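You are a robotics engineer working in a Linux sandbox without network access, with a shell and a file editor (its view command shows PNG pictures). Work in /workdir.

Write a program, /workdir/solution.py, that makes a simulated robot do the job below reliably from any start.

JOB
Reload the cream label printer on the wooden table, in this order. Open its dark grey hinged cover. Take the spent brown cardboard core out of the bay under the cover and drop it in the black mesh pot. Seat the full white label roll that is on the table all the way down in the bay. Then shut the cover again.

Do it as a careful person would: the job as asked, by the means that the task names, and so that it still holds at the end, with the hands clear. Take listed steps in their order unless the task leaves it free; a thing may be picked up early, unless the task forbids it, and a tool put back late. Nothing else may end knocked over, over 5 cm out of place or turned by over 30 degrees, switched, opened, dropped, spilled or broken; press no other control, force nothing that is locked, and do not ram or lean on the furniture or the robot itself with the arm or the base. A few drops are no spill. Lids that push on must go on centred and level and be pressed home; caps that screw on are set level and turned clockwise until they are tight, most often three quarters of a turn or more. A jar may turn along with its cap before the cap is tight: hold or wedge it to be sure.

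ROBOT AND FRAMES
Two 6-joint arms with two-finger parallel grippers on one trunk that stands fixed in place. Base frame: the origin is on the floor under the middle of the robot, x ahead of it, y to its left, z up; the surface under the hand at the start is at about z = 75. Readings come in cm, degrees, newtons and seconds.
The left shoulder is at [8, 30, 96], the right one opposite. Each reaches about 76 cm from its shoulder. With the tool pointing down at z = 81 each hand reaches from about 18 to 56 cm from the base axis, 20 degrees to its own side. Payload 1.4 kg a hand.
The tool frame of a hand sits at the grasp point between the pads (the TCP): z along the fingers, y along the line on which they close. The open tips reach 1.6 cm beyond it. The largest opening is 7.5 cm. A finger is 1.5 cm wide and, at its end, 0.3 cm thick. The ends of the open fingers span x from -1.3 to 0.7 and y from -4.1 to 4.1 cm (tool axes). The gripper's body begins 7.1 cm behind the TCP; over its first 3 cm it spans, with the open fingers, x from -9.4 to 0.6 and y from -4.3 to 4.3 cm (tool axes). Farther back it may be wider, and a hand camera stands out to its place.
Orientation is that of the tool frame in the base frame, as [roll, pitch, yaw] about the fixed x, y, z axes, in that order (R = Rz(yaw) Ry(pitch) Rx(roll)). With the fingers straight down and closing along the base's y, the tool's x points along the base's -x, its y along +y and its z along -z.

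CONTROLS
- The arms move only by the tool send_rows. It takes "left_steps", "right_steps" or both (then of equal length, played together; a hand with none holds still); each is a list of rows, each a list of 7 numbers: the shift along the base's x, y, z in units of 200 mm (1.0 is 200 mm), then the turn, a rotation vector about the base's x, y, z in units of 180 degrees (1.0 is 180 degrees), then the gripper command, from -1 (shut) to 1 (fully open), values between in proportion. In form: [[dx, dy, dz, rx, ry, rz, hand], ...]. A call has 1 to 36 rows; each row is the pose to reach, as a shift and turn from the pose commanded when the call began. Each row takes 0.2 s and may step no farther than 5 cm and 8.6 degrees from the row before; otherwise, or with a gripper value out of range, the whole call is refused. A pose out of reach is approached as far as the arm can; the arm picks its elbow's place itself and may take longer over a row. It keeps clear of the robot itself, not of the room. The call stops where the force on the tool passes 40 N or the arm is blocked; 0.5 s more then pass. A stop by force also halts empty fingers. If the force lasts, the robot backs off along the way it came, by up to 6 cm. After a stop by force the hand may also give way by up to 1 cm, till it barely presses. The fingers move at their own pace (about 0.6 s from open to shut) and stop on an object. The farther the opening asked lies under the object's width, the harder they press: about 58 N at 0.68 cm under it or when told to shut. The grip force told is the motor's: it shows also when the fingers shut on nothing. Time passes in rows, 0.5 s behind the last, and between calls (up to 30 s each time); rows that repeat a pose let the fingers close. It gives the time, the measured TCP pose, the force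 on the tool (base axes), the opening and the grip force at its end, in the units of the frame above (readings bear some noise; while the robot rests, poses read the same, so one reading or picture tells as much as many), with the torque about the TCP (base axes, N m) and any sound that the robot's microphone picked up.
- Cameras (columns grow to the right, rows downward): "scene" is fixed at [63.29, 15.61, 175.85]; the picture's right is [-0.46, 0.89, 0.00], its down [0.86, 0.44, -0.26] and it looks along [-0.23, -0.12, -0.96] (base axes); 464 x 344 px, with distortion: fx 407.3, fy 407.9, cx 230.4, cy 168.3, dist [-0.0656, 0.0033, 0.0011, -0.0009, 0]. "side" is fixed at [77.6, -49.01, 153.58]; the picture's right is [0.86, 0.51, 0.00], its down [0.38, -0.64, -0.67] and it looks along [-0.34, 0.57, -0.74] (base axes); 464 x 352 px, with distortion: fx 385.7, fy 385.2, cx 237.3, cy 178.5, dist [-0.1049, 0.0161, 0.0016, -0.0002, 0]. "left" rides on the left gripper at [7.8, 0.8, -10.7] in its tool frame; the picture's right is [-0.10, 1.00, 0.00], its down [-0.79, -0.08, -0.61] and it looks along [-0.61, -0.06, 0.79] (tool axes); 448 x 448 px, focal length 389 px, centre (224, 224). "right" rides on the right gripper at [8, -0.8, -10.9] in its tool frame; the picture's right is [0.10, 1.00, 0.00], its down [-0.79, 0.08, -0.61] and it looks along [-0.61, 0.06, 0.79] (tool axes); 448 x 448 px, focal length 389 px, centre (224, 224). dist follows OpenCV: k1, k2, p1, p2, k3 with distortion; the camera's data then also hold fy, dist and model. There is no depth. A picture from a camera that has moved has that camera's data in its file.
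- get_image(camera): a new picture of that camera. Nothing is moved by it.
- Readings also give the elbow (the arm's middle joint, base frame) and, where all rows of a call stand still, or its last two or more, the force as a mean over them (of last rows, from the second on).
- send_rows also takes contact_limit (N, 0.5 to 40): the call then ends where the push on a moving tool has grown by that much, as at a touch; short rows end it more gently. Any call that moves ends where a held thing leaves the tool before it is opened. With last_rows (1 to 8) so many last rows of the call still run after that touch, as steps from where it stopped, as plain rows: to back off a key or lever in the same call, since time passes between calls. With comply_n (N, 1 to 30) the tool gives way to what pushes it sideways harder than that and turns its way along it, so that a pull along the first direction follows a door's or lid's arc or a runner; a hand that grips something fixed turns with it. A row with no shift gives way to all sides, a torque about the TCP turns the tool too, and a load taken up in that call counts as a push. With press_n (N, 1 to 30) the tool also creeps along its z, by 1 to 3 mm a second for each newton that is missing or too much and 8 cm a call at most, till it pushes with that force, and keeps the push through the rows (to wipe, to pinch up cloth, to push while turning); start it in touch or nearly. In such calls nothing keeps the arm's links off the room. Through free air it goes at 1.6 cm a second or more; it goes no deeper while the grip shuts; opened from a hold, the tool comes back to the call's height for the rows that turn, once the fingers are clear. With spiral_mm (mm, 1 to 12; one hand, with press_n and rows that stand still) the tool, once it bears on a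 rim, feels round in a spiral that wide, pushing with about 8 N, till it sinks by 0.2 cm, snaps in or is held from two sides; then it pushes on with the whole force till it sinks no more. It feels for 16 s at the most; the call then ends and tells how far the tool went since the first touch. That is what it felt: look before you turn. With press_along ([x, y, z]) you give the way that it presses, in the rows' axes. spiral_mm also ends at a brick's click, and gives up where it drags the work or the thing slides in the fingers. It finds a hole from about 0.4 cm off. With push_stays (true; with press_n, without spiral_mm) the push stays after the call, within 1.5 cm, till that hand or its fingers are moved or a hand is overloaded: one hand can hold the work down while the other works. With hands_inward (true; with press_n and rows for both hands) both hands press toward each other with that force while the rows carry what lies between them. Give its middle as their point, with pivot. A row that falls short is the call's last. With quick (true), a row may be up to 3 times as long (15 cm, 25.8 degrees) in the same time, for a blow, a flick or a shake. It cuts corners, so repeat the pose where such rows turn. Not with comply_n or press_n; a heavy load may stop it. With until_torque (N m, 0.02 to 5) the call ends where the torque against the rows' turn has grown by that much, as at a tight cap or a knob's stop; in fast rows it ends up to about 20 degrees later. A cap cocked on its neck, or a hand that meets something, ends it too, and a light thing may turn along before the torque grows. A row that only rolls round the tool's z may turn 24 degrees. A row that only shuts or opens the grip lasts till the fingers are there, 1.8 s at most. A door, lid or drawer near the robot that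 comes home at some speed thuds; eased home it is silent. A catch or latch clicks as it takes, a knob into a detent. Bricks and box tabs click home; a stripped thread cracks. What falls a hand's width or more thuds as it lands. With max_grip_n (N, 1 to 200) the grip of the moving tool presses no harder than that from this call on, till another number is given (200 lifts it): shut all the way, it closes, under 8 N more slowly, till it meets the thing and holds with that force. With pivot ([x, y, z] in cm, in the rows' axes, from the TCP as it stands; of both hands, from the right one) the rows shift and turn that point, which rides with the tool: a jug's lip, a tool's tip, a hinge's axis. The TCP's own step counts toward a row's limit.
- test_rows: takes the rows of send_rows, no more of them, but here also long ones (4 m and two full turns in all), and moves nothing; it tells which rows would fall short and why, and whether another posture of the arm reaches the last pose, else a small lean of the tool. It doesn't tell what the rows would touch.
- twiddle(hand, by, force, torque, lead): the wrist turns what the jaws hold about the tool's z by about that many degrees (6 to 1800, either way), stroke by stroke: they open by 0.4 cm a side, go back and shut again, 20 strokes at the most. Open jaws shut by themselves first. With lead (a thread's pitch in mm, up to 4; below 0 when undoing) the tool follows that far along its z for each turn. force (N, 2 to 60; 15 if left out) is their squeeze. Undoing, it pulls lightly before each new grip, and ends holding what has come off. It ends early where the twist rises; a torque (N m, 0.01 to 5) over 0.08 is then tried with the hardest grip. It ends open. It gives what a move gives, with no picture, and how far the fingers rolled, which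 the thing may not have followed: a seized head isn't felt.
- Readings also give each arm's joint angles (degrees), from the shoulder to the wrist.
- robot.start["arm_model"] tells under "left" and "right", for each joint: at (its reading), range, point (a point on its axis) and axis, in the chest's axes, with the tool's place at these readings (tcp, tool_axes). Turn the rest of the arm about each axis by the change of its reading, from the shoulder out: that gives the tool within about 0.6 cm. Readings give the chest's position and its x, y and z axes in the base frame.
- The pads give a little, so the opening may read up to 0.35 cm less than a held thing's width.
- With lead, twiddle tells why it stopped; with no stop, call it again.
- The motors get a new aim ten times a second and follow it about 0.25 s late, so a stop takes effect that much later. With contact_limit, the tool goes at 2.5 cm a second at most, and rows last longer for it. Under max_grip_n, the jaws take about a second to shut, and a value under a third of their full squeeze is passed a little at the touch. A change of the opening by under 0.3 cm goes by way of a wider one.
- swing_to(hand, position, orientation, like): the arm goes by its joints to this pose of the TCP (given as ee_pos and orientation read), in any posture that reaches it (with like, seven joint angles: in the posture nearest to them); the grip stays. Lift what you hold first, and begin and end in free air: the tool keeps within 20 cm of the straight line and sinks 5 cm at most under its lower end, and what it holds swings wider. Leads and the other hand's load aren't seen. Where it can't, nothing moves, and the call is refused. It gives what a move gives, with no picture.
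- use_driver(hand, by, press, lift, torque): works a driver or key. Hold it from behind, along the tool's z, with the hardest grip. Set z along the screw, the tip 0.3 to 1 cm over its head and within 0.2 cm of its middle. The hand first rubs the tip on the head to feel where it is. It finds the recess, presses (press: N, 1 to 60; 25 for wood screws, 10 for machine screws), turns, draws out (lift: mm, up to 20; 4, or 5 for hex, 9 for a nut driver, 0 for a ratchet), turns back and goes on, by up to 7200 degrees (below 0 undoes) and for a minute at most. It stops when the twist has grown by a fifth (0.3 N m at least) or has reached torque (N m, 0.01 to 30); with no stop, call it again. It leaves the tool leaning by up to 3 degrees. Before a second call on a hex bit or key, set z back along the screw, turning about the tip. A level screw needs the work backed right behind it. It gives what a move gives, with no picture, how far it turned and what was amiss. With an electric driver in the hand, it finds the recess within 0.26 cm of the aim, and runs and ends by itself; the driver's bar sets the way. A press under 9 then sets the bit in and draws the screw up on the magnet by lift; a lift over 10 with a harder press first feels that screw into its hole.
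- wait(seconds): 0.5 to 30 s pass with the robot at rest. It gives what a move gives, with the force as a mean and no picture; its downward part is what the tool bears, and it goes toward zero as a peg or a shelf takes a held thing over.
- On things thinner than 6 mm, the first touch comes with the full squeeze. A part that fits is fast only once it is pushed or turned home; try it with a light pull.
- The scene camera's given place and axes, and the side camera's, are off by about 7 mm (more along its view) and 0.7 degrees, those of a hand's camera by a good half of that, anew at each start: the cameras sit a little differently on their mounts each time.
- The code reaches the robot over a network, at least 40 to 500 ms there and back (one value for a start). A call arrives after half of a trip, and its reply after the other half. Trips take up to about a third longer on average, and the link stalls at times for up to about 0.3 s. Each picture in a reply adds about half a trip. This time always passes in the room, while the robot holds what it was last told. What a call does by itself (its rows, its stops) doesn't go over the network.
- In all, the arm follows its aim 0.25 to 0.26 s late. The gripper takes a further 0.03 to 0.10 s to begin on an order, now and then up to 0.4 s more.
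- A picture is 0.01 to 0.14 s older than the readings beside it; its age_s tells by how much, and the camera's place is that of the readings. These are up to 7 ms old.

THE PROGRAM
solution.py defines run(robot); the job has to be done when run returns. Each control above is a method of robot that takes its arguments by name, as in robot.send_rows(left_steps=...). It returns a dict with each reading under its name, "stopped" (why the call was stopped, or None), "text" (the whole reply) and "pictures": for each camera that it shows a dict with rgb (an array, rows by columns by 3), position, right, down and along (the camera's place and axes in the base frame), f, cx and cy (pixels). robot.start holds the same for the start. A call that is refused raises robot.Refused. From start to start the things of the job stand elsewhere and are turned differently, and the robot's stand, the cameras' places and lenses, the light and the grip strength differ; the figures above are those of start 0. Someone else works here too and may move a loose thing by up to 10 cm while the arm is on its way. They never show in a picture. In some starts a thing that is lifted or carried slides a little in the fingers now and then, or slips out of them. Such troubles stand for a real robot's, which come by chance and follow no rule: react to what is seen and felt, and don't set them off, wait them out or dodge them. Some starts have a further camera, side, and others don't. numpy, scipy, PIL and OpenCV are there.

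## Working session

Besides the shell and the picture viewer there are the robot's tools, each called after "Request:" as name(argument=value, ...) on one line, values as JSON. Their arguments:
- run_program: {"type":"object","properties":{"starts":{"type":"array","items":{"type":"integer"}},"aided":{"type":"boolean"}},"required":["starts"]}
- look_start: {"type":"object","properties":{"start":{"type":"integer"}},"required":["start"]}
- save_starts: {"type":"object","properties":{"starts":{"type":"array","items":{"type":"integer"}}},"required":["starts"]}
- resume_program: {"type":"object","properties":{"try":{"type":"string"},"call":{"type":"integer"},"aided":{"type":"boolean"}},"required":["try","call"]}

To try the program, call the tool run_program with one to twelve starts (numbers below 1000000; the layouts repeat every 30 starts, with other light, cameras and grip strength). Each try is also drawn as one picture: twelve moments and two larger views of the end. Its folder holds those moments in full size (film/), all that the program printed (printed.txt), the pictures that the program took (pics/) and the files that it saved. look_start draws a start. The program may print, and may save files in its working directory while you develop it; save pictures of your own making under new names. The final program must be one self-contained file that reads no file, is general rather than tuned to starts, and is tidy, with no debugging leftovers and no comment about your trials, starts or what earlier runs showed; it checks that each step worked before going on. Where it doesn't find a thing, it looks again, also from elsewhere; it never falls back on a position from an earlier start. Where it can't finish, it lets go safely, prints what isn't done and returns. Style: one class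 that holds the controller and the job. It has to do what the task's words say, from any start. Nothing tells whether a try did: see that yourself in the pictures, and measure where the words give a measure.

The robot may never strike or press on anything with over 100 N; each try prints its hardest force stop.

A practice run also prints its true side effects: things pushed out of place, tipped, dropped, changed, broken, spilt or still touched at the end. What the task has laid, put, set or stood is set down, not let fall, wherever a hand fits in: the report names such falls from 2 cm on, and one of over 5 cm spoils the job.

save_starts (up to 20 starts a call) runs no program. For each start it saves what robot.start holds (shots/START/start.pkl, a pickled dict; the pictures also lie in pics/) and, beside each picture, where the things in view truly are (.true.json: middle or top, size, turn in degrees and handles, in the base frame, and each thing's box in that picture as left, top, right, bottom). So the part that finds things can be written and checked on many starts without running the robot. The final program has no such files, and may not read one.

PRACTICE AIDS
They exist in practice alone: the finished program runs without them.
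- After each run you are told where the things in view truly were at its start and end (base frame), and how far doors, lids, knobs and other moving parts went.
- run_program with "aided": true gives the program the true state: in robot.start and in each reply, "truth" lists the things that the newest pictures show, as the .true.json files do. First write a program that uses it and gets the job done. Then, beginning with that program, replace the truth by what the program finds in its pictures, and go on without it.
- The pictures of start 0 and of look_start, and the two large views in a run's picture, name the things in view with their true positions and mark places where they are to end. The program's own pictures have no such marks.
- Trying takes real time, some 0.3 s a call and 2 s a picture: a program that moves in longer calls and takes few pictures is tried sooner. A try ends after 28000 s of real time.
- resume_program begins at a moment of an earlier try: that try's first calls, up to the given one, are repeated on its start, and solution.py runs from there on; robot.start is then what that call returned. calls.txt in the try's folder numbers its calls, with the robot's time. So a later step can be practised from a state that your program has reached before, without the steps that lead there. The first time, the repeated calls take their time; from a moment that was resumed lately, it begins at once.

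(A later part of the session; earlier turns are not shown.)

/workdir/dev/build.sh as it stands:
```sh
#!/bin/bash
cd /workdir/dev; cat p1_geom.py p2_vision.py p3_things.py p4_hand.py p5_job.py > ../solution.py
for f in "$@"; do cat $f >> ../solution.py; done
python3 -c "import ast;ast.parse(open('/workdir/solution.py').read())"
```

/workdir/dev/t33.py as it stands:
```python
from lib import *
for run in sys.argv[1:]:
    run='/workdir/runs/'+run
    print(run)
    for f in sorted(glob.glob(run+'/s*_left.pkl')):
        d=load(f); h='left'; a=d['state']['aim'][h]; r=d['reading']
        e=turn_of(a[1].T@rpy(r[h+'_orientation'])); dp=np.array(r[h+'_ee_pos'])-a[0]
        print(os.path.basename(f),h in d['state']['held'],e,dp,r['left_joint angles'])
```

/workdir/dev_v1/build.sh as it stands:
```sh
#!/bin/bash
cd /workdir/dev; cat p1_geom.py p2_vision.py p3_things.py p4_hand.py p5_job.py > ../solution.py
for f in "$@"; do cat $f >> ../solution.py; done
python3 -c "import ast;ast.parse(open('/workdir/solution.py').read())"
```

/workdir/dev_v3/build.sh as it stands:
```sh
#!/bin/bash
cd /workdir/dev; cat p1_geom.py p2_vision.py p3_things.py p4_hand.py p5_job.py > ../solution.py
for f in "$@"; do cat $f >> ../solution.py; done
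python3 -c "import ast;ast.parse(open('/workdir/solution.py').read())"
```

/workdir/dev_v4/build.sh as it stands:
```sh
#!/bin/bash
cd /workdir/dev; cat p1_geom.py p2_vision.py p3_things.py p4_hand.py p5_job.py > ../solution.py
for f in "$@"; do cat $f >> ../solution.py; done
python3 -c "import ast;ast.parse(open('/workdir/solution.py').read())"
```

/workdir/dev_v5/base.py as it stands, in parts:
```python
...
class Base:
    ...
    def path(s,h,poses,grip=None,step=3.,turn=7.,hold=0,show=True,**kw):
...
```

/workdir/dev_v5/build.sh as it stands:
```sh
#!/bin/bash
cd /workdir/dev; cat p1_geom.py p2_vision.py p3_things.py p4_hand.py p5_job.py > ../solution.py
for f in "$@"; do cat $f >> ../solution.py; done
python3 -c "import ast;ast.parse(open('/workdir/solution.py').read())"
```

```bash
cd /workdir/dev; python3 t33.py 030_start389785 | tail -14; sed -n '/take\/grip n3 .* o 7/,/shut_cover/p' ../runs/030_start389785/log.txt | grep -v fit | cut -c1-200 | head -60; python3 summ2.py ../runs/030_* | grep -E "runs|printer |pot|TROUBLE" | cut -c1-200
```

```text
s071_left.pkl False [-0.11 -0.47 -0.39] [0.25 0.06 0.44] [17.0, -1.5, 0.0, 134.2, 9.7, 89.3, -0.5]
s074_left.pkl False [-0.13 -0.42 -0.  ] [0.16 0.06 0.38] [17.7, 6.7, 0.0, 137.4, -1.2, 89.4, 0.0]
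s076_left.pkl False [-0.21 -0.53 -0.06] [0.16 0.09 0.34] [17.7, 12.4, 0.0, 140.2, -9.8, 89.4, 0.0]
s079_left.pkl False [-0.21 -0.6  -0.06] [0.01 0.1  0.17] [17.8, 15.5, 0.0, 136.3, -9.1, 89.5, 0.1]
s081_left.pkl False [-0.15 -0.59 -0.11] [0.04 0.12 0.12] [17.9, 18.7, 0.0, 131.8, -7.8, 89.5, 0.1]
s085_left.pkl True [ 0.    3.5  -0.03] [-0.99  0.42 -1.73] [17.7, 4.0, 0.0, 115.4, 26.9, 89.4, -0.1]
s087_left.pkl True [ 0.21  1.95 -0.93] [-0.89  0.22 -0.85] [11.0, 21.4, 0.0, 91.9, 38.0, 67.1, -30.5]
s089_left.pkl True [ 0.84  2.57 -0.82] [-1.06  0.61 -1.09] [22.4, 26.7, 0.0, 85.1, 36.8, 72.5, -20.4]
s092_left.pkl True [ 0.65  2.16 -0.64] [-0.63  0.53 -1.07] [26.0, 41.4, 0.0, 63.0, 42.9, 74.6, -17.9]
s095_left.pkl True [ 0.52  2.38 -0.98] [-0.75  0.59 -0.61] [26.1, 42.5, 0.0, 68.8, 36.5, 74.9, -17.9]
s097_left.pkl True [ 0.23  2.11 -0.87] [-0.68  0.51 -0.5 ] [26.0, 44.1, 0.0, 75.0, 28.3, 74.9, -18.0]
s103_left.pkl False [-0.18 -0.34 -0.5 ] [ 0.13 -0.07  0.44] [27.0, 36.3, 0.0, 68.1, 53.6, 84.1, -11.3]
s106_left.pkl False [-0.74 -0.37 -0.52] [-0.21  0.24  0.88] [27.3, 21.0, 0.0, 87.0, 44.6, 89.2, -1.1]
s117_left.pkl False [ 0.28 -0.71  0.04] [ 0.39 -0.27  0.52] [27.4, 23.1, 0.0, 85.3, 44.0, 88.3, -1.6]
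c82 t152.7 l take/grip n3 [42.91, 17.93, 80.86] [-179.5, 37.1, 162.2] F [-1.4, 1.2, 1.3] o 7.17 53.8 q4 131.6 lag [ 0.03 -0.11 -0.15]
c83 t154.1 l take/grip n3 [42.91, 17.93, 80.86] [-179.5, 37.1, 162.2] F [-0.6, 0.9, 1.5] o 7.17 53.7 q4 131.6 lag [ 0.03 -0.11 -0.15]
      TRUTH label roll ((41.9, 18.1, 91.0), 4)
c84 t158.3 l lift/travel n17 [41.92, 18.35, 93.07] [-179.5, 33.6, 162.2] F [-0.1, 0.3, -5.7] o 7.17 54.6 q4 115.4 lag [0.  0.  0.8]
      TRUTH label roll ((41.9, 18.1, 91.1), 4)
c85 image left
      TRUTH label roll ((48.8, 16.7, 91.8), 3)
c86 t161.4 l seat_roll/travel n7 [48.85, 17.15, 93.89] [-176.4, 36.0, 133.7] F [-4.2, -0.7, -3.4] o 7.17 53.5 q4 91.9 lag [0.  0.  0.8]
c87 image left
      TRUTH label roll ((48.6, 8.1, 91.5), 3)
c88 t164.4 l seat_roll/travel n7 [48.75, 8.54, 93.65] [-175.9, 35.3, 133.5] F [-4.2, 2.8, -3.8] o 7.17 54.0 q4 85.1 lag [0.  0.  0.8]
c89 image left
      TRUTH label roll ((52.5, 3.5, 90.8), 3)
c90 t168.2 l seat_roll/settle n9 [52.59, 4.07, 93.04] [-176.7, 35.5, 132.6] F [-5.4, 2.8, -3.9] o 7.17 54.4 q4 66.8 lag [0.  0.  0.8]
      TRUTH label roll ((53.1, 3.0, 91.0), 3)
c91 t169.5 l seat_roll/settle n2 [53.16, 3.52, 93.17] [-176.7, 35.6, 132.6] F [-5.4, 2.5, -4.2] o 7.17 54.1 q4 63.0 lag [ 0.55 -0.48  0.97]
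  LEFT seat_roll 0.28 0.27
c92 image left
      TRUTH label roll ((53.0, 3.1, 88.0), 3)
c93 t172.7 l seat_roll/settle n6 [53.12, 3.64, 90.24] [-176.9, 35.4, 132.6] F [1.1, 0.3, 0.6] o 7.17 53.7 q4 68.9 lag [ 0.55 -0.48  0.97]
      TRUTH label roll ((53.1, 3.1, 87.6), 3)
c94 t173.9 l seat_roll/settle n2 [53.14, 3.58, 89.8] [-176.8, 35.1, 132.7] F [-1.2, 0.8, -1.9] o 7.17 54.0 q4 68.8 lag [ 0.69 -0.57  0.65]
  LEFT seat_roll 0.28 0.22
c95 image left
      TRUTH label roll ((53.1, 3.1, 83.8), 3)
c96 t177.2 l seat_roll/settle n6 [53.18, 3.56, 86.0] [-177.0, 35.5, 132.5] F [-0.1, -0.3, 0.5] o 7.17 53.9 q4 75.0 lag [ 0.69 -0.57  0.65]
  LEFT seat_roll 0.28 0.17
c97 image left
      TRUTH label roll ((53.0, 3.1, 81.9), 4)
c98 t180.2 l seat_roll/settle n6 [53.16, 3.56, 84.13] [-176.7, 34.7, 132.3] F [0.6, 0.2, -1.5] o 7.17 53.6 q4 75.5 lag [ 0.69 -0.57  0.65]
  LEFT seat_roll 0.28 0.27
      TRUTH label roll ((52.6, 3.4, 81.0), 0)
c99 t182.5 l let_go/set_opening n2 [52.96, 3.81, 83.88] [-176.6, 33.9, 132.4] F [-0.5, 0.2, 0.2] o 7.5 0.1 q4 75.7 lag [ 0.69 -0.57  0.65]
      TRUTH label roll ((52.8, 3.4, 81.0), 0)
c100 t185.3 l seat_roll/let_go n10 [52.87, 4.03, 89.64] [-175.3, 34.1, 134.1] F [4.5, -2.7, -0.5] o 7.5 0.1 q4 68.7 lag [ 0.69 -0.57  0.65]
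  ASKEW seat_roll/let_go held False [ 0.3  3.9 -1.4] [ 0.05 -0.21 -0.71] [25.5, 42.6, 0.0, 68.7, 37.8, 74.2, -17.5] slack 4.33
c101 t187.0 l sight_printer/travel n4 [48.15, 7.72, 91.83] [-177.6, 18.4, 141.5] F [2.0, -0.7, -0.9] o 7.5 0.1 q4 62.6 lag [0. 0. 0.]
  ASKEW sight_printer/travel held False [ 0.7   3.93 -1.3 ] [ 0.03  0.11 -0.81] [26.8, 40.9, 0.0, 62.6, 58.8, 84.0, -11.2] slack 2.88
c102 t188.2 l sight_printer/travel n2 [48.25, 7.54, 93.08] [-178.7, 22.7, 140.8] F [4.5, -2.0, 1.0] o 7.5 0.0 q4 68.1 lag [0. 0. 0.]
c103 image left
c104 t193.9 l park/travel n18 [24.02, 46.65, 100.89] [176.8, 18.9, -137.8] F [-1.6, -2.8, -4.0] o 7.5 0.1 q4 109.5 lag [0. 0. 0.]
c105 t198.5 l sight_printer/travel n19 [44.85, 9.74, 95.45] [-179.8, 27.5, 151.4] F [-2.6, 1.8, -1.4] o 7.5 0.0 q4 87.0 lag [0. 0. 0.]
c106 image left
c107 t201.2 l shut_cover/set_opening n2 [44.85, 9.52, 95.49] [-179.5, 27.6, 151.3] F [-1.5, 1.1, -0.3] o 0.2 0.0 q4 86.7 lag [0. 0. 0.]
../runs/030_start212386 maxF (7.2, '18', 'open_cover/lift_cover') low 29able:0.40
../runs/030_start237888 maxF (11.5, '135', 'seat_roll/let_go') low 19:0.56
    TROUBLE the core is no longer where it was
    c145 <module>/shut_cover printer (50.2,3.0,80.2),0)->(50.3,3.0,80.2),0)
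../runs/030_start352991 maxF (15.8, '95', 'seat_roll/settle') low 8prin:0.49 12prin:0.58 13prin:0.51
../runs/030_start379760 maxF (13.6, '21', 'lift_cover/travel') low
../runs/030_start389785 maxF (13.3, '28', 'push_cover_open/settle') low
    c112 <module>/shut_cover printer (45.2,3.0,80.2),0)->(45.3,3.0,80.2),0)
../runs/030_start443770 maxF (13.8, '74', 'look_in_pot/travel') low 7prin:0.57 8prin:0.56 12prin:0.66 13prin:0.67
    c73 drop_core/let_go pot (53.3,-17.4,79.9),0)->(53.3,-17.5,79.9),0)
../runs/030_start485207 maxF (10.0, '32', 'open_cover/push_cover_open') low
../runs/030_start698719 maxF (9.2, '113', 'shut_cover/travel') low
../runs/030_start702135 maxF (11.4, '35', 'sight_printer/travel') low 8prin:0.51 13prin:0.53 17able:0.49 47load:0.62 48load:0.35 49load:0.40
../runs/030_start756462 maxF (14.8, '51', 'lift/travel') low
../runs/030_start829963 maxF (8.8, '9', 'sight_printer/travel') low 8prin:0.53 13prin:0.56
../runs/030_start859904 maxF (11.6, '71', 'look_in_pot/travel') low
```

```bash
cd /workdir/dev; ./build.sh; awk 'length>120' ../solution.py | wc -l; tail -22 ../solution.py; grep -n -E "^import|^from" ../solution.py; mkdir -p ../dev_v7 && cp p*.py ../solution.py ../dev_v7/; md5sum ../solution.py
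```

```text
0
        return trouble

    def give_up(self, hand):
        self.back_off(hand)
        if hand in self.held:
            self.set_aside(hand)

    def run(self):
        steps = [('finding the printer', self.survey, 'left'), ('opening the cover', self.open_cover, 'left'),
                 ('dropping the core in the pot', self.remove_core, 'right'),
                 ('seating the roll', self.load_roll, 'left'), ('shutting the cover', self.shut_cover, 'left')]
        for k, (_, step, hand) in enumerate(steps):
            trouble = self.attempt(step, hand)
            if trouble:
                self.attempt(self.give_up, hand)
                print(f'Stopped: {trouble}. Not done: ' + ', '.join(name for name, _, _ in steps[k:]) + '.')
                return
        print('The core is in the pot, the roll is seated and the cover is shut.')


def run(robot):
    Reloader(robot).run()
7:from collections import namedtuple
9:import cv2
10:import numpy as np
11:from scipy.spatial.transform import Rotation
883373fe5c63df15bf5e84c927c9d232  ../solution.py
```

Request:
run_program(starts=[902255,592266,317917,328028,571749,781810,950711,841092,854748,623601,716122,295709])

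```text
start 902255: the program ran to its end; ended at 230 s after 121 calls; force stops 0; side effects: none; picture: runs/031_start902255/film.png
truly, at the start (base frame, cm): label printer lid middle [58.1, 3.0, 85.9], turned to -0.0 degrees (shut 0.0, open 105.0); pen pot middle [49.7, -28.8, 79.9], turned 54.0 degrees; label roll middle [45.6, 17.6, 79.0], turned -160.0 degrees; packing tape roll middle [54.9, 41.1, 81.0], turned -89.0 degrees; print button middle [48.4, 7.2, 85.6], slid to -0.0 (shut 0.0, open 0.3); printer power switch middle [48.4, -1.4, 85.6], turned to 12.0 degrees (shut -12.0, open 12.0); label printer middle [50.2, 3.0, 80.2], turned -90.0 degrees; label printer cord middle [73.3, -9.9, 78.5]
truly, at the end (base frame, cm): label printer lid middle [58.1, 3.0, 85.9], turned to -0.0 degrees (shut 0.0, open 105.0); spent label core middle [50.0, -28.9, 79.4], turned -136.0 degrees; pen pot middle [49.7, -28.8, 79.9], turned 54.0 degrees; label roll middle [58.0, 3.2, 81.0], turned 173.0 degrees; packing tape roll middle [54.9, 41.1, 81.0], turned -89.0 degrees; free end of the full spare tape roll middle [37.4, 84.0, 98.4], turned to 0.0 degrees (shut -10.0, open 178.0); full spare tape roll middle [36.0, 90.0, 98.4], turned -90.0 degrees
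truly, parts that move: label printer lid turns from 0 (shut) to 105 (open) degrees: -0 at the start, -0 to 103.7 on the way, -0 at the end; print button slides from 0 (shut) to 3 (open) mm: -0 at the start, -0 to -0 on the way, -0 at the end; printer power switch turns from -12 (shut) to 12 (open) degrees: 12 at the start, 12 to 12 on the way, 12 at the end; free end of the full spare tape roll turns from -10 (shut) to 178 (open) degrees: 0 at the start, 0 to 0 on the way, 0 at the end; gashed adapter box lid turns from 0 (shut) to 170 (open) degrees: -0 at the start, -0 to -0 on the way, -0 at the end; flat adapter box lid turns from 0 (shut) to 170 (open) degrees: -0 at the start, -0 to -0 on the way, -0 at the end; long box lid turns from 0 (shut) to 170 (open) degrees: -0 at the start, -0 to -0 on the way, -0 at the end
The core is in the pot, the roll is seated and the cover is shut.

start 592266: the program ran to its end; ended at 217 s after 120 calls; force stops 0; side effects: none; picture: runs/031_start592266/film.png
truly, at the start (base frame, cm): label printer lid middle [53.1, 3.0, 85.9], turned to -0.0 degrees (shut 0.0, open 105.0); pen pot middle [43.4, -16.8, 79.9], turned 127.0 degrees; label roll middle [41.2, 25.5, 79.0], turned 158.0 degrees; packing tape roll middle [49.9, 41.1, 81.0], turned -89.0 degrees; print button middle [43.4, 7.2, 85.6], slid to -0.0 (shut 0.0, open 0.3); printer power switch middle [43.4, -1.4, 85.6], turned to 12.0 degrees (shut -12.0, open 12.0); label printer middle [45.2, 3.0, 80.2], turned -90.0 degrees; label printer cord middle [68.3, -9.9, 78.5]; flat adapter box lid middle [83.7, 31.6, 79.8], turned to -0.0 degrees (shut 0.0, open 170.0)
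truly, at the end (base frame, cm): label printer lid middle [53.1, 3.0, 85.9], turned to -0.0 degrees (shut 0.0, open 105.0); spent label core middle [43.9, -16.7, 79.4], turned -111.0 degrees; pen pot middle [43.4, -16.8, 79.9], turned 127.0 degrees; label roll middle [53.3, 2.8, 81.0], turned 104.0 degrees; packing tape roll middle [49.9, 41.1, 81.0], turned -89.0 degrees; free end of the full spare tape roll middle [32.4, 84.0, 98.4], turned to 0.0 degrees (shut -10.0, open 178.0); print button middle [43.4, 7.2, 85.6], slid to -0.0 (shut 0.0, open 0.3)
truly, parts that move: label printer lid turns from 0 (shut) to 105 (open) degrees: -0 at the start, -0 to 103.5 on the way, -0 at the end; print button slides from 0 (shut) to 3 (open) mm: -0 at the start, -0 to -0 on the way, -0 at the end; printer power switch turns from -12 (shut) to 12 (open) degrees: 12 at the start, 12 to 12 on the way, 12 at the end; flat adapter box lid turns from 0 (shut) to 170 (open) degrees: -0 at the start, -0 to -0 on the way, -0 at the end; free end of the full spare tape roll turns from -10 (shut) to 178 (open) degrees: 0 at the start, 0 to 0 on the way, 0 at the end; gashed adapter box lid turns from 0 (shut) to 170 (open) degrees: -0 at the start, -0 to -0 on the way, -0 at the end; long box lid turns from 0 (shut) to 170 (open) degrees: -0 at the start, -0 to -0 on the way, -0 at the end
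The core is in the pot, the roll is seated and the cover is shut.

start 317917: the program ran to its end; ended at 235 s after 129 calls; force stops 0; side effects: none; picture: runs/031_start317917/film.png
truly, at the start (base frame, cm): label printer lid middle [58.1, 3.0, 85.9], turned to -0.0 degrees (shut 0.0, open 105.0); pen pot middle [54.9, -16.9, 79.9], turned 42.0 degrees; label roll middle [59.7, 19.6, 79.0], turned -76.0 degrees; packing tape roll middle [54.9, 41.1, 81.0], turned -89.0 degrees; print button middle [48.4, 7.2, 85.6], slid to -0.0 (shut 0.0, open 0.3); printer power switch middle [48.4, -1.4, 85.6], turned to 12.0 degrees (shut -12.0, open 12.0); label printer middle [50.2, 3.0, 80.2], turned -90.0 degrees; label printer cord middle [73.3, -9.9, 78.5]
truly, at the end (base frame, cm): label printer lid middle [58.1, 3.0, 85.9], turned to -0.0 degrees (shut 0.0, open 105.0); spent label core middle [55.0, -17.0, 79.4], turned -123.0 degrees; pen pot middle [54.9, -16.9, 79.9], turned 42.0 degrees; label roll middle [58.3, 3.1, 81.0], turned -114.0 degrees; packing tape roll middle [54.9, 41.1, 81.0], turned -89.0 degrees; free end of the full spare tape roll middle [37.4, 84.0, 98.4], turned to 0.0 degrees (shut -10.0, open 178.0); twelve volt two amp adapter box middle [15.0, 91.0, 98.4], turned -87.0 degrees; full spare tape roll middle [36.0, 90.0, 98.4], turned -90.0 degrees; twelve volt two amp adapter box lid middle [15.0, 91.4, 100.8], turned to -0.0 degrees (shut 0.0, open 170.0)
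truly, parts that move: label printer lid turns from 0 (shut) to 105 (open) degrees: -0 at the start, -0 to 100.3 on the way, -0 at the end; print button slides from 0 (shut) to 3 (open) mm: -0 at the start, -0 to -0 on the way, -0 at the end; printer power switch turns from -12 (shut) to 12 (open) degrees: 12 at the start, 12 to 12 on the way, 12 at the end; free end of the full spare tape roll turns from -10 (shut) to 178 (open) degrees: 0 at the start, 0 to 0 on the way, 0 at the end; gashed adapter box lid turns from 0 (shut) to 170 (open) degrees: -0 at the start, -0 to -0 on the way, -0 at the end; flat adapter box lid turns from 0 (shut) to 170 (open) degrees: -0 at the start, -0 to -0 on the way, -0 at the end; twelve volt two amp adapter box lid turns from 0 (shut) to 170 (open) degrees: -0 at the start, -0 to -0 on the way, -0 at the end; long box lid turns from 0 (shut) to 170 (open) degrees: -0 at the start, -0 to -0 on the way, -0 at the end
The core is in the pot, the roll is seated and the cover is shut.

start 328028: the program ran to its end; ended at 206 s after 123 calls; force stops 0; side effects: none; picture: runs/031_start328028/film.png
truly, at the start (base frame, cm): label printer lid middle [53.1, -2.0, 85.9], turned to -0.0 degrees (shut 0.0, open 105.0); pen pot middle [51.1, -20.9, 79.9], turned -1.0 degrees; label roll middle [47.2, 14.5, 79.0], turned 74.0 degrees; packing tape roll middle [49.9, 36.1, 81.0], turned -89.0 degrees; free end of the packing tape roll middle [49.8, 42.0, 79.1], turned to 0.0 degrees (shut -10.0, open 178.0); printer power switch middle [43.4, -6.4, 85.6], turned to 12.0 degrees (shut -12.0, open 12.0); print button middle [43.4, 2.2, 85.6], slid to -0.0 (shut 0.0, open 0.3); label printer middle [45.2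, -2.0, 80.2], turned -90.0 degrees; label printer cord middle [68.3, -14.9, 78.5]; small flat box lid middle [76.3, 53.1, 78.4], turned to -0.0 degrees (shut 0.0, open 170.0); flat adapter box lid middle [83.7, 26.6, 79.8], turned to -0.0 degrees (shut 0.0, open 170.0)
truly, at the end (base frame, cm): label printer lid middle [53.1, -2.0, 85.9], turned to -0.0 degrees (shut 0.0, open 105.0); spent label core middle [51.6, -21.1, 79.4], turned -100.0 degrees; pen pot middle [51.1, -20.9, 79.9], turned -1.0 degrees; label roll middle [53.5, -2.0, 81.0], turned 34.0 degrees; free end of the full spare tape roll middle [32.4, 79.0, 98.4], turned to 0.0 degrees (shut -10.0, open 178.0); packing tape roll middle [49.9, 36.1, 81.0], turned -89.0 degrees; full spare tape roll middle [31.0, 85.0, 98.4], turned -90.0 degrees
truly, parts that move: label printer lid turns from 0 (shut) to 105 (open) degrees: -0 at the start, -0 to 105 on the way, -0 at the end; free end of the packing tape roll turns from -10 (shut) to 178 (open) degrees: 0 at the start, 0 to 0 on the way, 0 at the end; printer power switch turns from -12 (shut) to 12 (open) degrees: 12 at the start, 12 to 12 on the way, 12 at the end; print button slides from 0 (shut) to 3 (open) mm: -0 at the start, -0 to -0 on the way, -0 at the end; small flat box lid turns from 0 (shut) to 170 (open) degrees: -0 at the start, -0 to -0 on the way, -0 at the end; flat adapter box lid turns from 0 (shut) to 170 (open) degrees: -0 at the start, -0 to -0 on the way, -0 at the end; free end of the full spare tape roll turns from -10 (shut) to 178 (open) degrees: 0 at the start, 0 to 0 on the way, 0 at the end; gashed adapter box lid turns from 0 (shut) to 170 (open) degrees: -0 at the start, -0 to -0 on the way, -0 at the end
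The core is in the pot, the roll is seated and the cover is shut.

start 571749: the program ran to its end; ended at 231 s after 120 calls; force stops 0; side effects: none; picture: runs/031_start571749/film.png
truly, at the start (base frame, cm): label printer lid middle [48.1, 3.0, 85.9], turned to -0.0 degrees (shut 0.0, open 105.0); pen pot middle [45.2, -31.3, 79.9], turned -130.0 degrees; label roll middle [46.9, 17.5, 79.0], turned -86.0 degrees; packing tape roll middle [44.9, 41.1, 81.0], turned -89.0 degrees; print button middle [38.4, 7.2, 85.6], slid to -0.0 (shut 0.0, open 0.3); label printer middle [40.2, 3.0, 80.2], turned -90.0 degrees; printer power switch middle [38.4, -1.4, 85.6], turned to 12.0 degrees (shut -12.0, open 12.0); label printer cord middle [63.3, -9.9, 78.5]; flat adapter box lid middle [78.7, 31.6, 79.8], turned to -0.0 degrees (shut 0.0, open 170.0); flat adapter box middle [78.7, 31.2, 77.4], turned -92.0 degrees; gashed adapter box lid middle [78.6, 19.9, 79.8], turned to -0.0 degrees (shut 0.0, open 170.0); gashed adapter box middle [78.6, 19.5, 77.4], turned -92.0 degrees; long box lid middle [79.6, 45.4, 82.9], turned to -0.0 degrees (shut 0.0, open 170.0); label printer plug middle [74.7, -4.9, 77.1], turned -86.0 degrees; long box middle [79.6, 45.7, 78.9], turned -95.0 degrees
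truly, at the end (base frame, cm): label printer lid middle [48.1, 3.0, 85.9], turned to -0.0 degrees (shut 0.0, open 105.0); spent label core middle [45.9, -31.3, 79.4], turned -134.0 degrees; pen pot middle [45.2, -31.3, 79.9], turned -130.0 degrees; label roll middle [48.5, 2.8, 81.0], turned -130.0 degrees; packing tape roll middle [44.9, 41.1, 81.0], turned -89.0 degrees; print button middle [38.4, 7.2, 85.6], slid to -0.0 (shut 0.0, open 0.3)
truly, parts that move: label printer lid turns from 0 (shut) to 105 (open) degrees: -0 at the start, -0 to 105 on the way, -0 at the end; print button slides from 0 (shut) to 3 (open) mm: -0 at the start, -0 to -0 on the way, -0 at the end; printer power switch turns from -12 (shut) to 12 (open) degrees: 12 at the start, 12 to 12 on the way, 12 at the end; flat adapter box lid turns from 0 (shut) to 170 (open) degrees: -0 at the start, -0 to -0 on the way, -0 at the end; gashed adapter box lid turns from 0 (shut) to 170 (open) degrees: -0 at the start, -0 to -0 on the way, -0 at the end; long box lid turns from 0 (shut) to 170 (open) degrees: -0 at the start, -0 to -0 on the way, -0 at the end
The core is in the pot, the roll is seated and the cover is shut.

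start 781810: the program ran to its end; ended at 221 s after 128 calls; force stops 0; side effects: none; picture: runs/031_start781810/film.png
truly, at the start (base frame, cm): label printer lid middle [58.1, -2.0, 85.9], turned to -0.0 degrees (shut 0.0, open 105.0); pen pot middle [53.3, -17.4, 79.9], turned -13.0 degrees; label roll middle [62.8, 18.3, 79.0], turned -89.0 degrees; packing tape roll middle [54.9, 36.1, 81.0], turned -89.0 degrees; printer power switch middle [48.4, -6.4, 85.6], turned to 12.0 degrees (shut -12.0, open 12.0); print button middle [48.4, 2.2, 85.6], slid to -0.0 (shut 0.0, open 0.3); label printer middle [50.2, -2.0, 80.2], turned -90.0 degrees; label printer cord middle [73.3, -14.9, 78.5]
truly, at the end (base frame, cm): label printer lid middle [58.1, -2.0, 85.9], turned to -0.0 degrees (shut 0.0, open 105.0); spent label core middle [53.8, -17.3, 79.4], turned -97.0 degrees; pen pot middle [53.3, -17.4, 79.9], turned -13.0 degrees; label roll middle [58.4, -1.9, 81.0], turned -125.0 degrees; packing tape roll middle [54.9, 36.1, 81.0], turned -89.0 degrees
truly, parts that move: label printer lid turns from 0 (shut) to 105 (open) degrees: -0 at the start, -0 to 105 on the way, -0 at the end; printer power switch turns from -12 (shut) to 12 (open) degrees: 12 at the start, 12 to 12 on the way, 12 at the end; print button slides from 0 (shut) to 3 (open) mm: -0 at the start, -0 to -0 on the way, -0 at the end; gashed adapter box lid turns from 0 (shut) to 170 (open) degrees: -0 at the start, -0 to -0 on the way, -0 at the end; flat adapter box lid turns from 0 (shut) to 170 (open) degrees: -0 at the start, -0 to -0 on the way, -0 at the end; long box lid turns from 0 (shut) to 170 (open) degrees: -0 at the start, -0 to -0 on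 the way, -0 at the end
The core is in the pot, the roll is seated and the cover is shut.

start 950711: the program ran to its end; ended at 217 s after 121 calls; force stops 0; side effects: none; picture: runs/031_start950711/film.png
truly, at the start (base frame, cm): label printer lid middle [53.1, -2.0, 85.9], turned to -0.0 degrees (shut 0.0, open 105.0); pen pot middle [43.4, -35.2, 79.9], turned 166.0 degrees; label roll middle [45.9, 13.1, 79.0], turned 51.0 degrees; packing tape roll middle [49.9, 36.1, 81.0], turned -89.0 degrees; free end of the packing tape roll middle [49.8, 42.0, 79.1], turned to 0.0 degrees (shut -10.0, open 178.0); printer power switch middle [43.4, -6.4, 85.6], turned to 12.0 degrees (shut -12.0, open 12.0); print button middle [43.4, 2.2, 85.6], slid to -0.0 (shut 0.0, open 0.3); label printer middle [45.2, -2.0, 80.2], turned -90.0 degrees; label printer cord middle [68.3, -14.9, 78.5]; small flat box lid middle [76.3, 53.1, 78.4], turned to -0.0 degrees (shut 0.0, open 170.0); flat adapter box lid middle [83.7, 26.6, 79.8], turned to -0.0 degrees (shut 0.0, open 170.0)
truly, at the end (base frame, cm): label printer lid middle [53.1, -2.0, 85.9], turned to -0.0 degrees (shut 0.0, open 105.0); spent label core middle [44.0, -35.4, 79.4], turned -120.0 degrees; pen pot middle [43.4, -35.2, 79.9], turned 166.0 degrees; label roll middle [53.1, -1.7, 81.0], turned 14.0 degrees; free end of the full spare tape roll middle [32.4, 79.0, 98.4], turned to 0.0 degrees (shut -10.0, open 178.0); packing tape roll middle [49.9, 36.1, 81.0], turned -89.0 degrees; full spare tape roll middle [31.0, 85.0, 98.4], turned -90.0 degrees; twelve volt two amp adapter box middle [10.0, 86.0, 98.4], turned -87.0 degrees; twelve volt two amp adapter box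 lid middle [10.0, 86.4, 100.8], turned to -0.0 degrees (shut 0.0, open 170.0)
truly, parts that move: label printer lid turns from 0 (shut) to 105 (open) degrees: -0 at the start, -0 to 103.6 on the way, -0 at the end; free end of the packing tape roll turns from -10 (shut) to 178 (open) degrees: 0 at the start, 0 to 0 on the way, 0 at the end; printer power switch turns from -12 (shut) to 12 (open) degrees: 12 at the start, 12 to 12 on the way, 12 at the end; print button slides from 0 (shut) to 3 (open) mm: -0 at the start, -0 to -0 on the way, -0 at the end; small flat box lid turns from 0 (shut) to 170 (open) degrees: -0 at the start, -0 to -0 on the way, -0 at the end; flat adapter box lid turns from 0 (shut) to 170 (open) degrees: -0 at the start, -0 to -0 on the way, -0 at the end; free end of the full spare tape roll turns from -10 (shut) to 178 (open) degrees: 0 at the start, 0 to 0 on the way, 0 at the end; twelve volt two amp adapter box lid turns from 0 (shut) to 170 (open) degrees: -0 at the start, -0 to -0 on the way, -0 at the end
The core is in the pot, the roll is seated and the cover is shut.

start 841092: the program ran to its end; ended at 247 s after 127 calls; force stops 0; side effects: none; picture: runs/031_start841092/film.png
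truly, at the start (base frame, cm): label printer lid middle [53.1, -2.0, 85.9], turned to -0.0 degrees (shut 0.0, open 105.0); pen pot middle [51.5, -26.1, 79.9], turned -170.0 degrees; label roll middle [53.1, 14.5, 79.0], turned -78.0 degrees; packing tape roll middle [49.9, 36.1, 81.0], turned -89.0 degrees; free end of the packing tape roll middle [49.8, 42.0, 79.1], turned to 0.0 degrees (shut -10.0, open 178.0); printer power switch middle [43.4, -6.4, 85.6], turned to 12.0 degrees (shut -12.0, open 12.0); print button middle [43.4, 2.2, 85.6], slid to -0.0 (shut 0.0, open 0.3); label printer middle [45.2, -2.0, 80.2], turned -90.0 degrees; label printer cord middle [68.3, -14.9, 78.5]; small flat box lid middle [76.3, 53.1, 78.4], turned to -0.0 degrees (shut 0.0, open 170.0); flat adapter box lid middle [83.7, 26.6, 79.8], turned to -0.0 degrees (shut 0.0, open 170.0)
truly, at the end (base frame, cm): label printer lid middle [53.1, -2.0, 85.9], turned to -0.0 degrees (shut 0.0, open 105.0); spent label core middle [52.2, -26.1, 79.4], turned -120.0 degrees; pen pot middle [51.5, -26.1, 79.9], turned -170.0 degrees; label roll middle [52.9, -1.7, 81.0], turned -120.0 degrees; packing tape roll middle [49.9, 36.1, 81.0], turned -89.0 degrees; free end of the full spare tape roll middle [32.4, 79.0, 98.4], turned to 0.0 degrees (shut -10.0, open 178.0); full spare tape roll middle [31.0, 85.0, 98.4], turned -90.0 degrees; twelve volt two amp adapter box middle [10.0, 86.0, 98.4], turned -87.0 degrees; twelve volt two amp adapter box lid middle [10.0, 86.4, 100.8], turned to -0.0 degrees (shut 0.0, open 170.0)
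truly, parts that move: label printer lid turns from 0 (shut) to 105 (open) degrees: -0 at the start, -0 to 105 on the way, -0 at the end; free end of the packing tape roll turns from -10 (shut) to 178 (open) degrees: 0 at the start, 0 to 0 on the way, 0 at the end; printer power switch turns from -12 (shut) to 12 (open) degrees: 12 at the start, 12 to 12 on the way, 12 at the end; print button slides from 0 (shut) to 3 (open) mm: -0 at the start, -0 to -0 on the way, -0 at the end; small flat box lid turns from 0 (shut) to 170 (open) degrees: -0 at the start, -0 to -0 on the way, -0 at the end; flat adapter box lid turns from 0 (shut) to 170 (open) degrees: -0 at the start, -0 to -0 on the way, -0 at the end; free end of the full spare tape roll turns from -10 (shut) to 178 (open) degrees: 0 at the start, 0 to 0 on the way, 0 at the end; twelve volt two amp adapter box lid turns from 0 (shut) to 170 (open) degrees: -0 at the start, -0 to -0 on the way, -0 at the end
The core is in the pot, the roll is seated and the cover is shut.

start 854748: the program ran to its end; ended at 209 s after 130 calls; force stops 0; side effects: none; picture: runs/031_start854748/film.png
truly, at the start (base frame, cm): label printer lid middle [58.1, 3.0, 85.9], turned to -0.0 degrees (shut 0.0, open 105.0); pen pot middle [47.4, -14.0, 79.9], turned -51.0 degrees; label roll middle [62.1, 24.7, 79.0], turned 41.0 degrees; packing tape roll middle [54.9, 41.1, 81.0], turned -89.0 degrees; print button middle [48.4, 7.2, 85.6], slid to -0.0 (shut 0.0, open 0.3); printer power switch middle [48.4, -1.4, 85.6], turned to 12.0 degrees (shut -12.0, open 12.0); label printer middle [50.2, 3.0, 80.2], turned -90.0 degrees; label printer cord middle [73.3, -9.9, 78.5]
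truly, at the end (base frame, cm): label printer lid middle [58.1, 3.0, 85.9], turned to -0.0 degrees (shut 0.0, open 105.0); spent label core middle [47.5, -14.1, 79.4], turned -111.0 degrees; pen pot middle [47.4, -14.0, 79.9], turned -51.0 degrees; label roll middle [58.2, 3.0, 81.0], turned 1.0 degrees; packing tape roll middle [54.9, 41.1, 81.0], turned -89.0 degrees
truly, parts that move: label printer lid turns from 0 (shut) to 105 (open) degrees: -0 at the start, -0 to 102.6 on the way, -0 at the end; print button slides from 0 (shut) to 3 (open) mm: -0 at the start, -0 to -0 on the way, -0 at the end; printer power switch turns from -12 (shut) to 12 (open) degrees: 12 at the start, 12 to 12 on the way, 12 at the end; gashed adapter box lid turns from 0 (shut) to 170 (open) degrees: -0 at the start, -0 to -0 on the way, -0 at the end; flat adapter box lid turns from 0 (shut) to 170 (open) degrees: -0 at the start, -0 to -0 on the way, -0 at the end; long box lid turns from 0 (shut) to 170 (open) degrees: -0 at the start, -0 to -0 on the way, -0 at the end
The core is in the pot, the roll is seated and the cover is shut.

start 623601: the program ran to its end; ended at 351 s after 164 calls; force stops 0; side effects: none; picture: runs/031_start623601/film.png
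truly, at the start (base frame, cm): label printer lid middle [48.1, -2.0, 85.9], turned to -0.0 degrees (shut 0.0, open 105.0); pen pot middle [51.3, -20.1, 79.9], turned 78.0 degrees; label roll middle [50.0, 12.7, 79.0], turned -25.0 degrees; packing tape roll middle [44.9, 36.1, 81.0], turned -89.0 degrees; free end of the packing tape roll middle [44.8, 42.0, 79.1], turned to 0.0 degrees (shut -10.0, open 178.0); printer power switch middle [38.4, -6.4, 85.6], turned to 12.0 degrees (shut -12.0, open 12.0); print button middle [38.4, 2.2, 85.6], slid to -0.0 (shut 0.0, open 0.3); label printer middle [40.2, -2.0, 80.2], turned -90.0 degrees; label printer cord middle [63.3, -14.9, 78.5]; flat adapter box lid middle [78.7, 26.6, 79.8], turned to -0.0 degrees (shut 0.0, open 170.0); small flat box lid middle [71.3, 53.1, 78.4], turned to -0.0 degrees (shut 0.0, open 170.0); flat adapter box middle [78.7, 26.2, 77.4], turned -92.0 degrees; label printer plug middle [74.7, -9.9, 77.1], turned -86.0 degrees; small flat box middle [71.7, 53.1, 76.7], turned -90.0 degrees; long box lid middle [79.6, 40.4, 82.9], turned to -0.0 degrees (shut 0.0, open 170.0); gashed adapter box lid middle [78.6, 14.9, 79.8], turned to -0.0 degrees (shut 0.0, open 170.0)
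truly, at the end (base frame, cm): label printer lid middle [55.9, -2.0, 92.4], turned to 100.4 degrees (shut 0.0, open 105.0); spent label core middle [51.9, -20.3, 79.4], turned -94.0 degrees; pen pot middle [51.3, -20.1, 79.9], turned 78.0 degrees; label roll middle [50.0, 12.7, 79.0], turned -25.0 degrees; printer roll bay top [48.3, -2.0, 77.0], turned -90.0 degrees; free end of the full spare tape roll middle [27.4, 79.0, 98.4], turned to 0.0 degrees (shut -10.0, open 178.0); packing tape roll middle [44.9, 36.1, 81.0], turned -89.0 degrees; full spare tape roll middle [26.0, 85.0, 98.4], turned -90.0 degrees; printer power switch middle [38.4, -6.3, 85.6], turned to 12.0 degrees (shut -12.0, open 12.0)
truly, parts that move: label printer lid turns from 0 (shut) to 105 (open) degrees: -0 at the start, -0 to 100.4 on the way, 100.4 at the end; free end of the packing tape roll turns from -10 (shut) to 178 (open) degrees: 0 at the start, 0 to 0 on the way, 0 at the end; printer power switch turns from -12 (shut) to 12 (open) degrees: 12 at the start, 12 to 12 on the way, 12 at the end; print button slides from 0 (shut) to 3 (open) mm: -0 at the start, -0 to -0 on the way, -0 at the end; flat adapter box lid turns from 0 (shut) to 170 (open) degrees: -0 at the start, -0 to -0 on the way, -0 at the end; small flat box lid turns from 0 (shut) to 170 (open) degrees: -0 at the start, -0 to -0 on the way, -0 at the end; long box lid turns from 0 (shut) to 170 (open) degrees: -0 at the start, -0 to -0 on the way, -0 at the end; gashed adapter box lid turns from 0 (shut) to 170 (open) degrees: -0 at the start, -0 to -0 on the way, -0 at the end
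Stopped: the core is not to be seen. Not done: dropping the core in the pot, seating the roll, shutting the cover.

start 716122: the program ran to its end; ended at 219 s after 124 calls; force stops 0; side effects: none; picture: runs/031_start716122/film.png
truly, at the start (base frame, cm): label printer lid middle [58.1, -2.0, 85.9], turned to -0.0 degrees (shut 0.0, open 105.0); pen pot middle [55.0, -18.8, 79.9], turned -103.0 degrees; label roll middle [53.8, 21.6, 79.0], turned 46.0 degrees; packing tape roll middle [54.9, 36.1, 81.0], turned -89.0 degrees; printer power switch middle [48.4, -6.4, 85.6], turned to 12.0 degrees (shut -12.0, open 12.0); print button middle [48.4, 2.2, 85.6], slid to -0.0 (shut 0.0, open 0.3); label printer middle [50.2, -2.0, 80.2], turned -90.0 degrees; label printer cord middle [73.3, -14.9, 78.5]
truly, at the end (base frame, cm): label printer lid middle [58.1, -2.0, 85.9], turned to -0.0 degrees (shut 0.0, open 105.0); spent label core middle [55.5, -18.8, 79.4], turned -97.0 degrees; pen pot middle [55.0, -18.9, 79.9], turned -103.0 degrees; label roll middle [58.1, -2.2, 81.0], turned 6.0 degrees; free end of the full spare tape roll middle [37.4, 79.0, 98.4], turned to 0.0 degrees (shut -10.0, open 178.0); packing tape roll middle [54.9, 36.1, 81.0], turned -89.0 degrees; full spare tape roll middle [36.0, 85.0, 98.4], turned -90.0 degrees
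truly, parts that move: label printer lid turns from 0 (shut) to 105 (open) degrees: -0 at the start, -0 to 100.3 on the way, -0 at the end; printer power switch turns from -12 (shut) to 12 (open) degrees: 12 at the start, 12 to 12 on the way, 12 at the end; print button slides from 0 (shut) to 3 (open) mm: -0 at the start, -0 to -0 on the way, -0 at the end; free end of the full spare tape roll turns from -10 (shut) to 178 (open) degrees: 0 at the start, 0 to 0 on the way, 0 at the end; gashed adapter box lid turns from 0 (shut) to 170 (open) degrees: -0 at the start, -0 to -0 on the way, -0 at the end; flat adapter box lid turns from 0 (shut) to 170 (open) degrees: -0 at the start, -0 to -0 on the way, -0 at the end; long box lid turns from 0 (shut) to 170 (open) degrees: -0 at the start, -0 to -0 on the way, -0 at the end
The core is in the pot, the roll is seated and the cover is shut.

start 295709: the program ran to its end; ended at 223 s after 122 calls; force stops 0; side effects: none; picture: runs/031_start295709/film.png
truly, at the start (base frame, cm): label printer lid middle [58.1, -2.0, 85.9], turned to -0.0 degrees (shut 0.0, open 105.0); pen pot middle [47.8, -29.4, 79.9], turned 131.0 degrees; label roll middle [45.2, 15.5, 79.0], turned -126.0 degrees; packing tape roll middle [54.9, 36.1, 81.0], turned -89.0 degrees; printer power switch middle [48.4, -6.4, 85.6], turned to 12.0 degrees (shut -12.0, open 12.0); print button middle [48.4, 2.2, 85.6], slid to -0.0 (shut 0.0, open 0.3); label printer middle [50.2, -2.0, 80.2], turned -90.0 degrees; label printer cord middle [73.3, -14.9, 78.5]
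truly, at the end (base frame, cm): label printer lid middle [58.1, -2.0, 85.9], turned to -0.0 degrees (shut 0.0, open 105.0); spent label core middle [48.2, -29.5, 79.4], turned -129.0 degrees; pen pot middle [47.8, -29.4, 79.9], turned 131.0 degrees; label roll middle [58.0, -1.8, 81.0], turned -158.0 degrees; free end of the full spare tape roll middle [37.4, 79.0, 98.4], turned to 0.0 degrees (shut -10.0, open 178.0); packing tape roll middle [54.9, 36.1, 81.0], turned -89.0 degrees; full spare tape roll middle [36.0, 85.0, 98.4], turned -90.0 degrees; twelve volt two amp adapter box middle [15.0, 86.0, 98.4], turned -87.0 degrees; twelve volt two amp adapter box lid middle [15.0, 86.4, 100.8], turned to -0.0 degrees (shut 0.0, open 170.0)
truly, parts that move: label printer lid turns from 0 (shut) to 105 (open) degrees: -0 at the start, -0 to 102 on the way, -0 at the end; printer power switch turns from -12 (shut) to 12 (open) degrees: 12 at the start, 12 to 12 on the way, 12 at the end; print button slides from 0 (shut) to 3 (open) mm: -0 at the start, -0 to -0 on the way, -0 at the end; free end of the full spare tape roll turns from -10 (shut) to 178 (open) degrees: 0 at the start, 0 to 0 on the way, 0 at the end; twelve volt two amp adapter box lid turns from 0 (shut) to 170 (open) degrees: -0 at the start, -0 to -0 on the way, -0 at the end; gashed adapter box lid turns from 0 (shut) to 170 (open) degrees: -0 at the start, -0 to -0 on the way, -0 at the end; flat adapter box lid turns from 0 (shut) to 170 (open) degrees: -0 at the start, -0 to -0 on the way, -0 at the end; long box lid turns from 0 (shut) to 170 (open) degrees: -0 at the start, -0 to -0 on the way, -0 at the end
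The core is in the pot, the roll is seated and the cover is shut.
```

```bash
cd /workdir/runs/031_start623601; ls pics | grep png | tr '\n' ' '; python3 - <<'EOF'
import cv2, numpy as np, glob, os
fs=sorted(glob.glob('pics/*_right.png'))[8:24]
ims=[]
for f in fs:
    im=cv2.imread(f)[::-1,::-1].copy()
    im=(255*(im/255.)**.7).astype(np.uint8); im=cv2.resize(im,(336,336),interpolation=cv2.INTER_AREA)
    cv2.putText(im,os.path.basename(f),(3,14),0,.5,(0,255,255),1); ims.append(im)
while len(ims)%4: ims.append(0*ims[0])
cv2.imwrite('/workdir/dev/m.png',np.vstack([np.hstack(ims[i:i+4]) for i in range(0,len(ims),4)]))
EOF
```

```text
000_left.png 000_right.png 000_scene.png 000_side.png 004_right.png 005_scene.png 006_side.png 010_left.png 013_left.png 017_left.png 028_left.png 043_left.png 046_scene.png 049_right.png 053_right.png 056_right.png 059_right.png 061_right.png 067_right.png 069_right.png 074_right.png 076_right.png 079_right.png 084_right.png 086_right.png 091_scene.png 092_side.png 094_right.png 097_right.png 101_right.png 106_scene.png 107_side.png 109_right.png 112_right.png 114_right.png 116_right.png 119_scene.png 120_scene.png 121_side.png 124_right.png 126_right.png 129_right.png 133_scene.png 134_side.png 136_right.png 138_right.png 141_right.png 143_right.png 146_scene.png 147_scene.png 148_side.png 150_right.png 153_right.png 155_right.png 160_scene.png 161_side.png 163_right.png 167_right.png 171_scene.png 172_side.png 174_right.png 176_right.png 178_right.png 181_right.png 183_scene.png 184_scene.png 185_side.png 187_right.png 189_right.png 192_right.png 
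```

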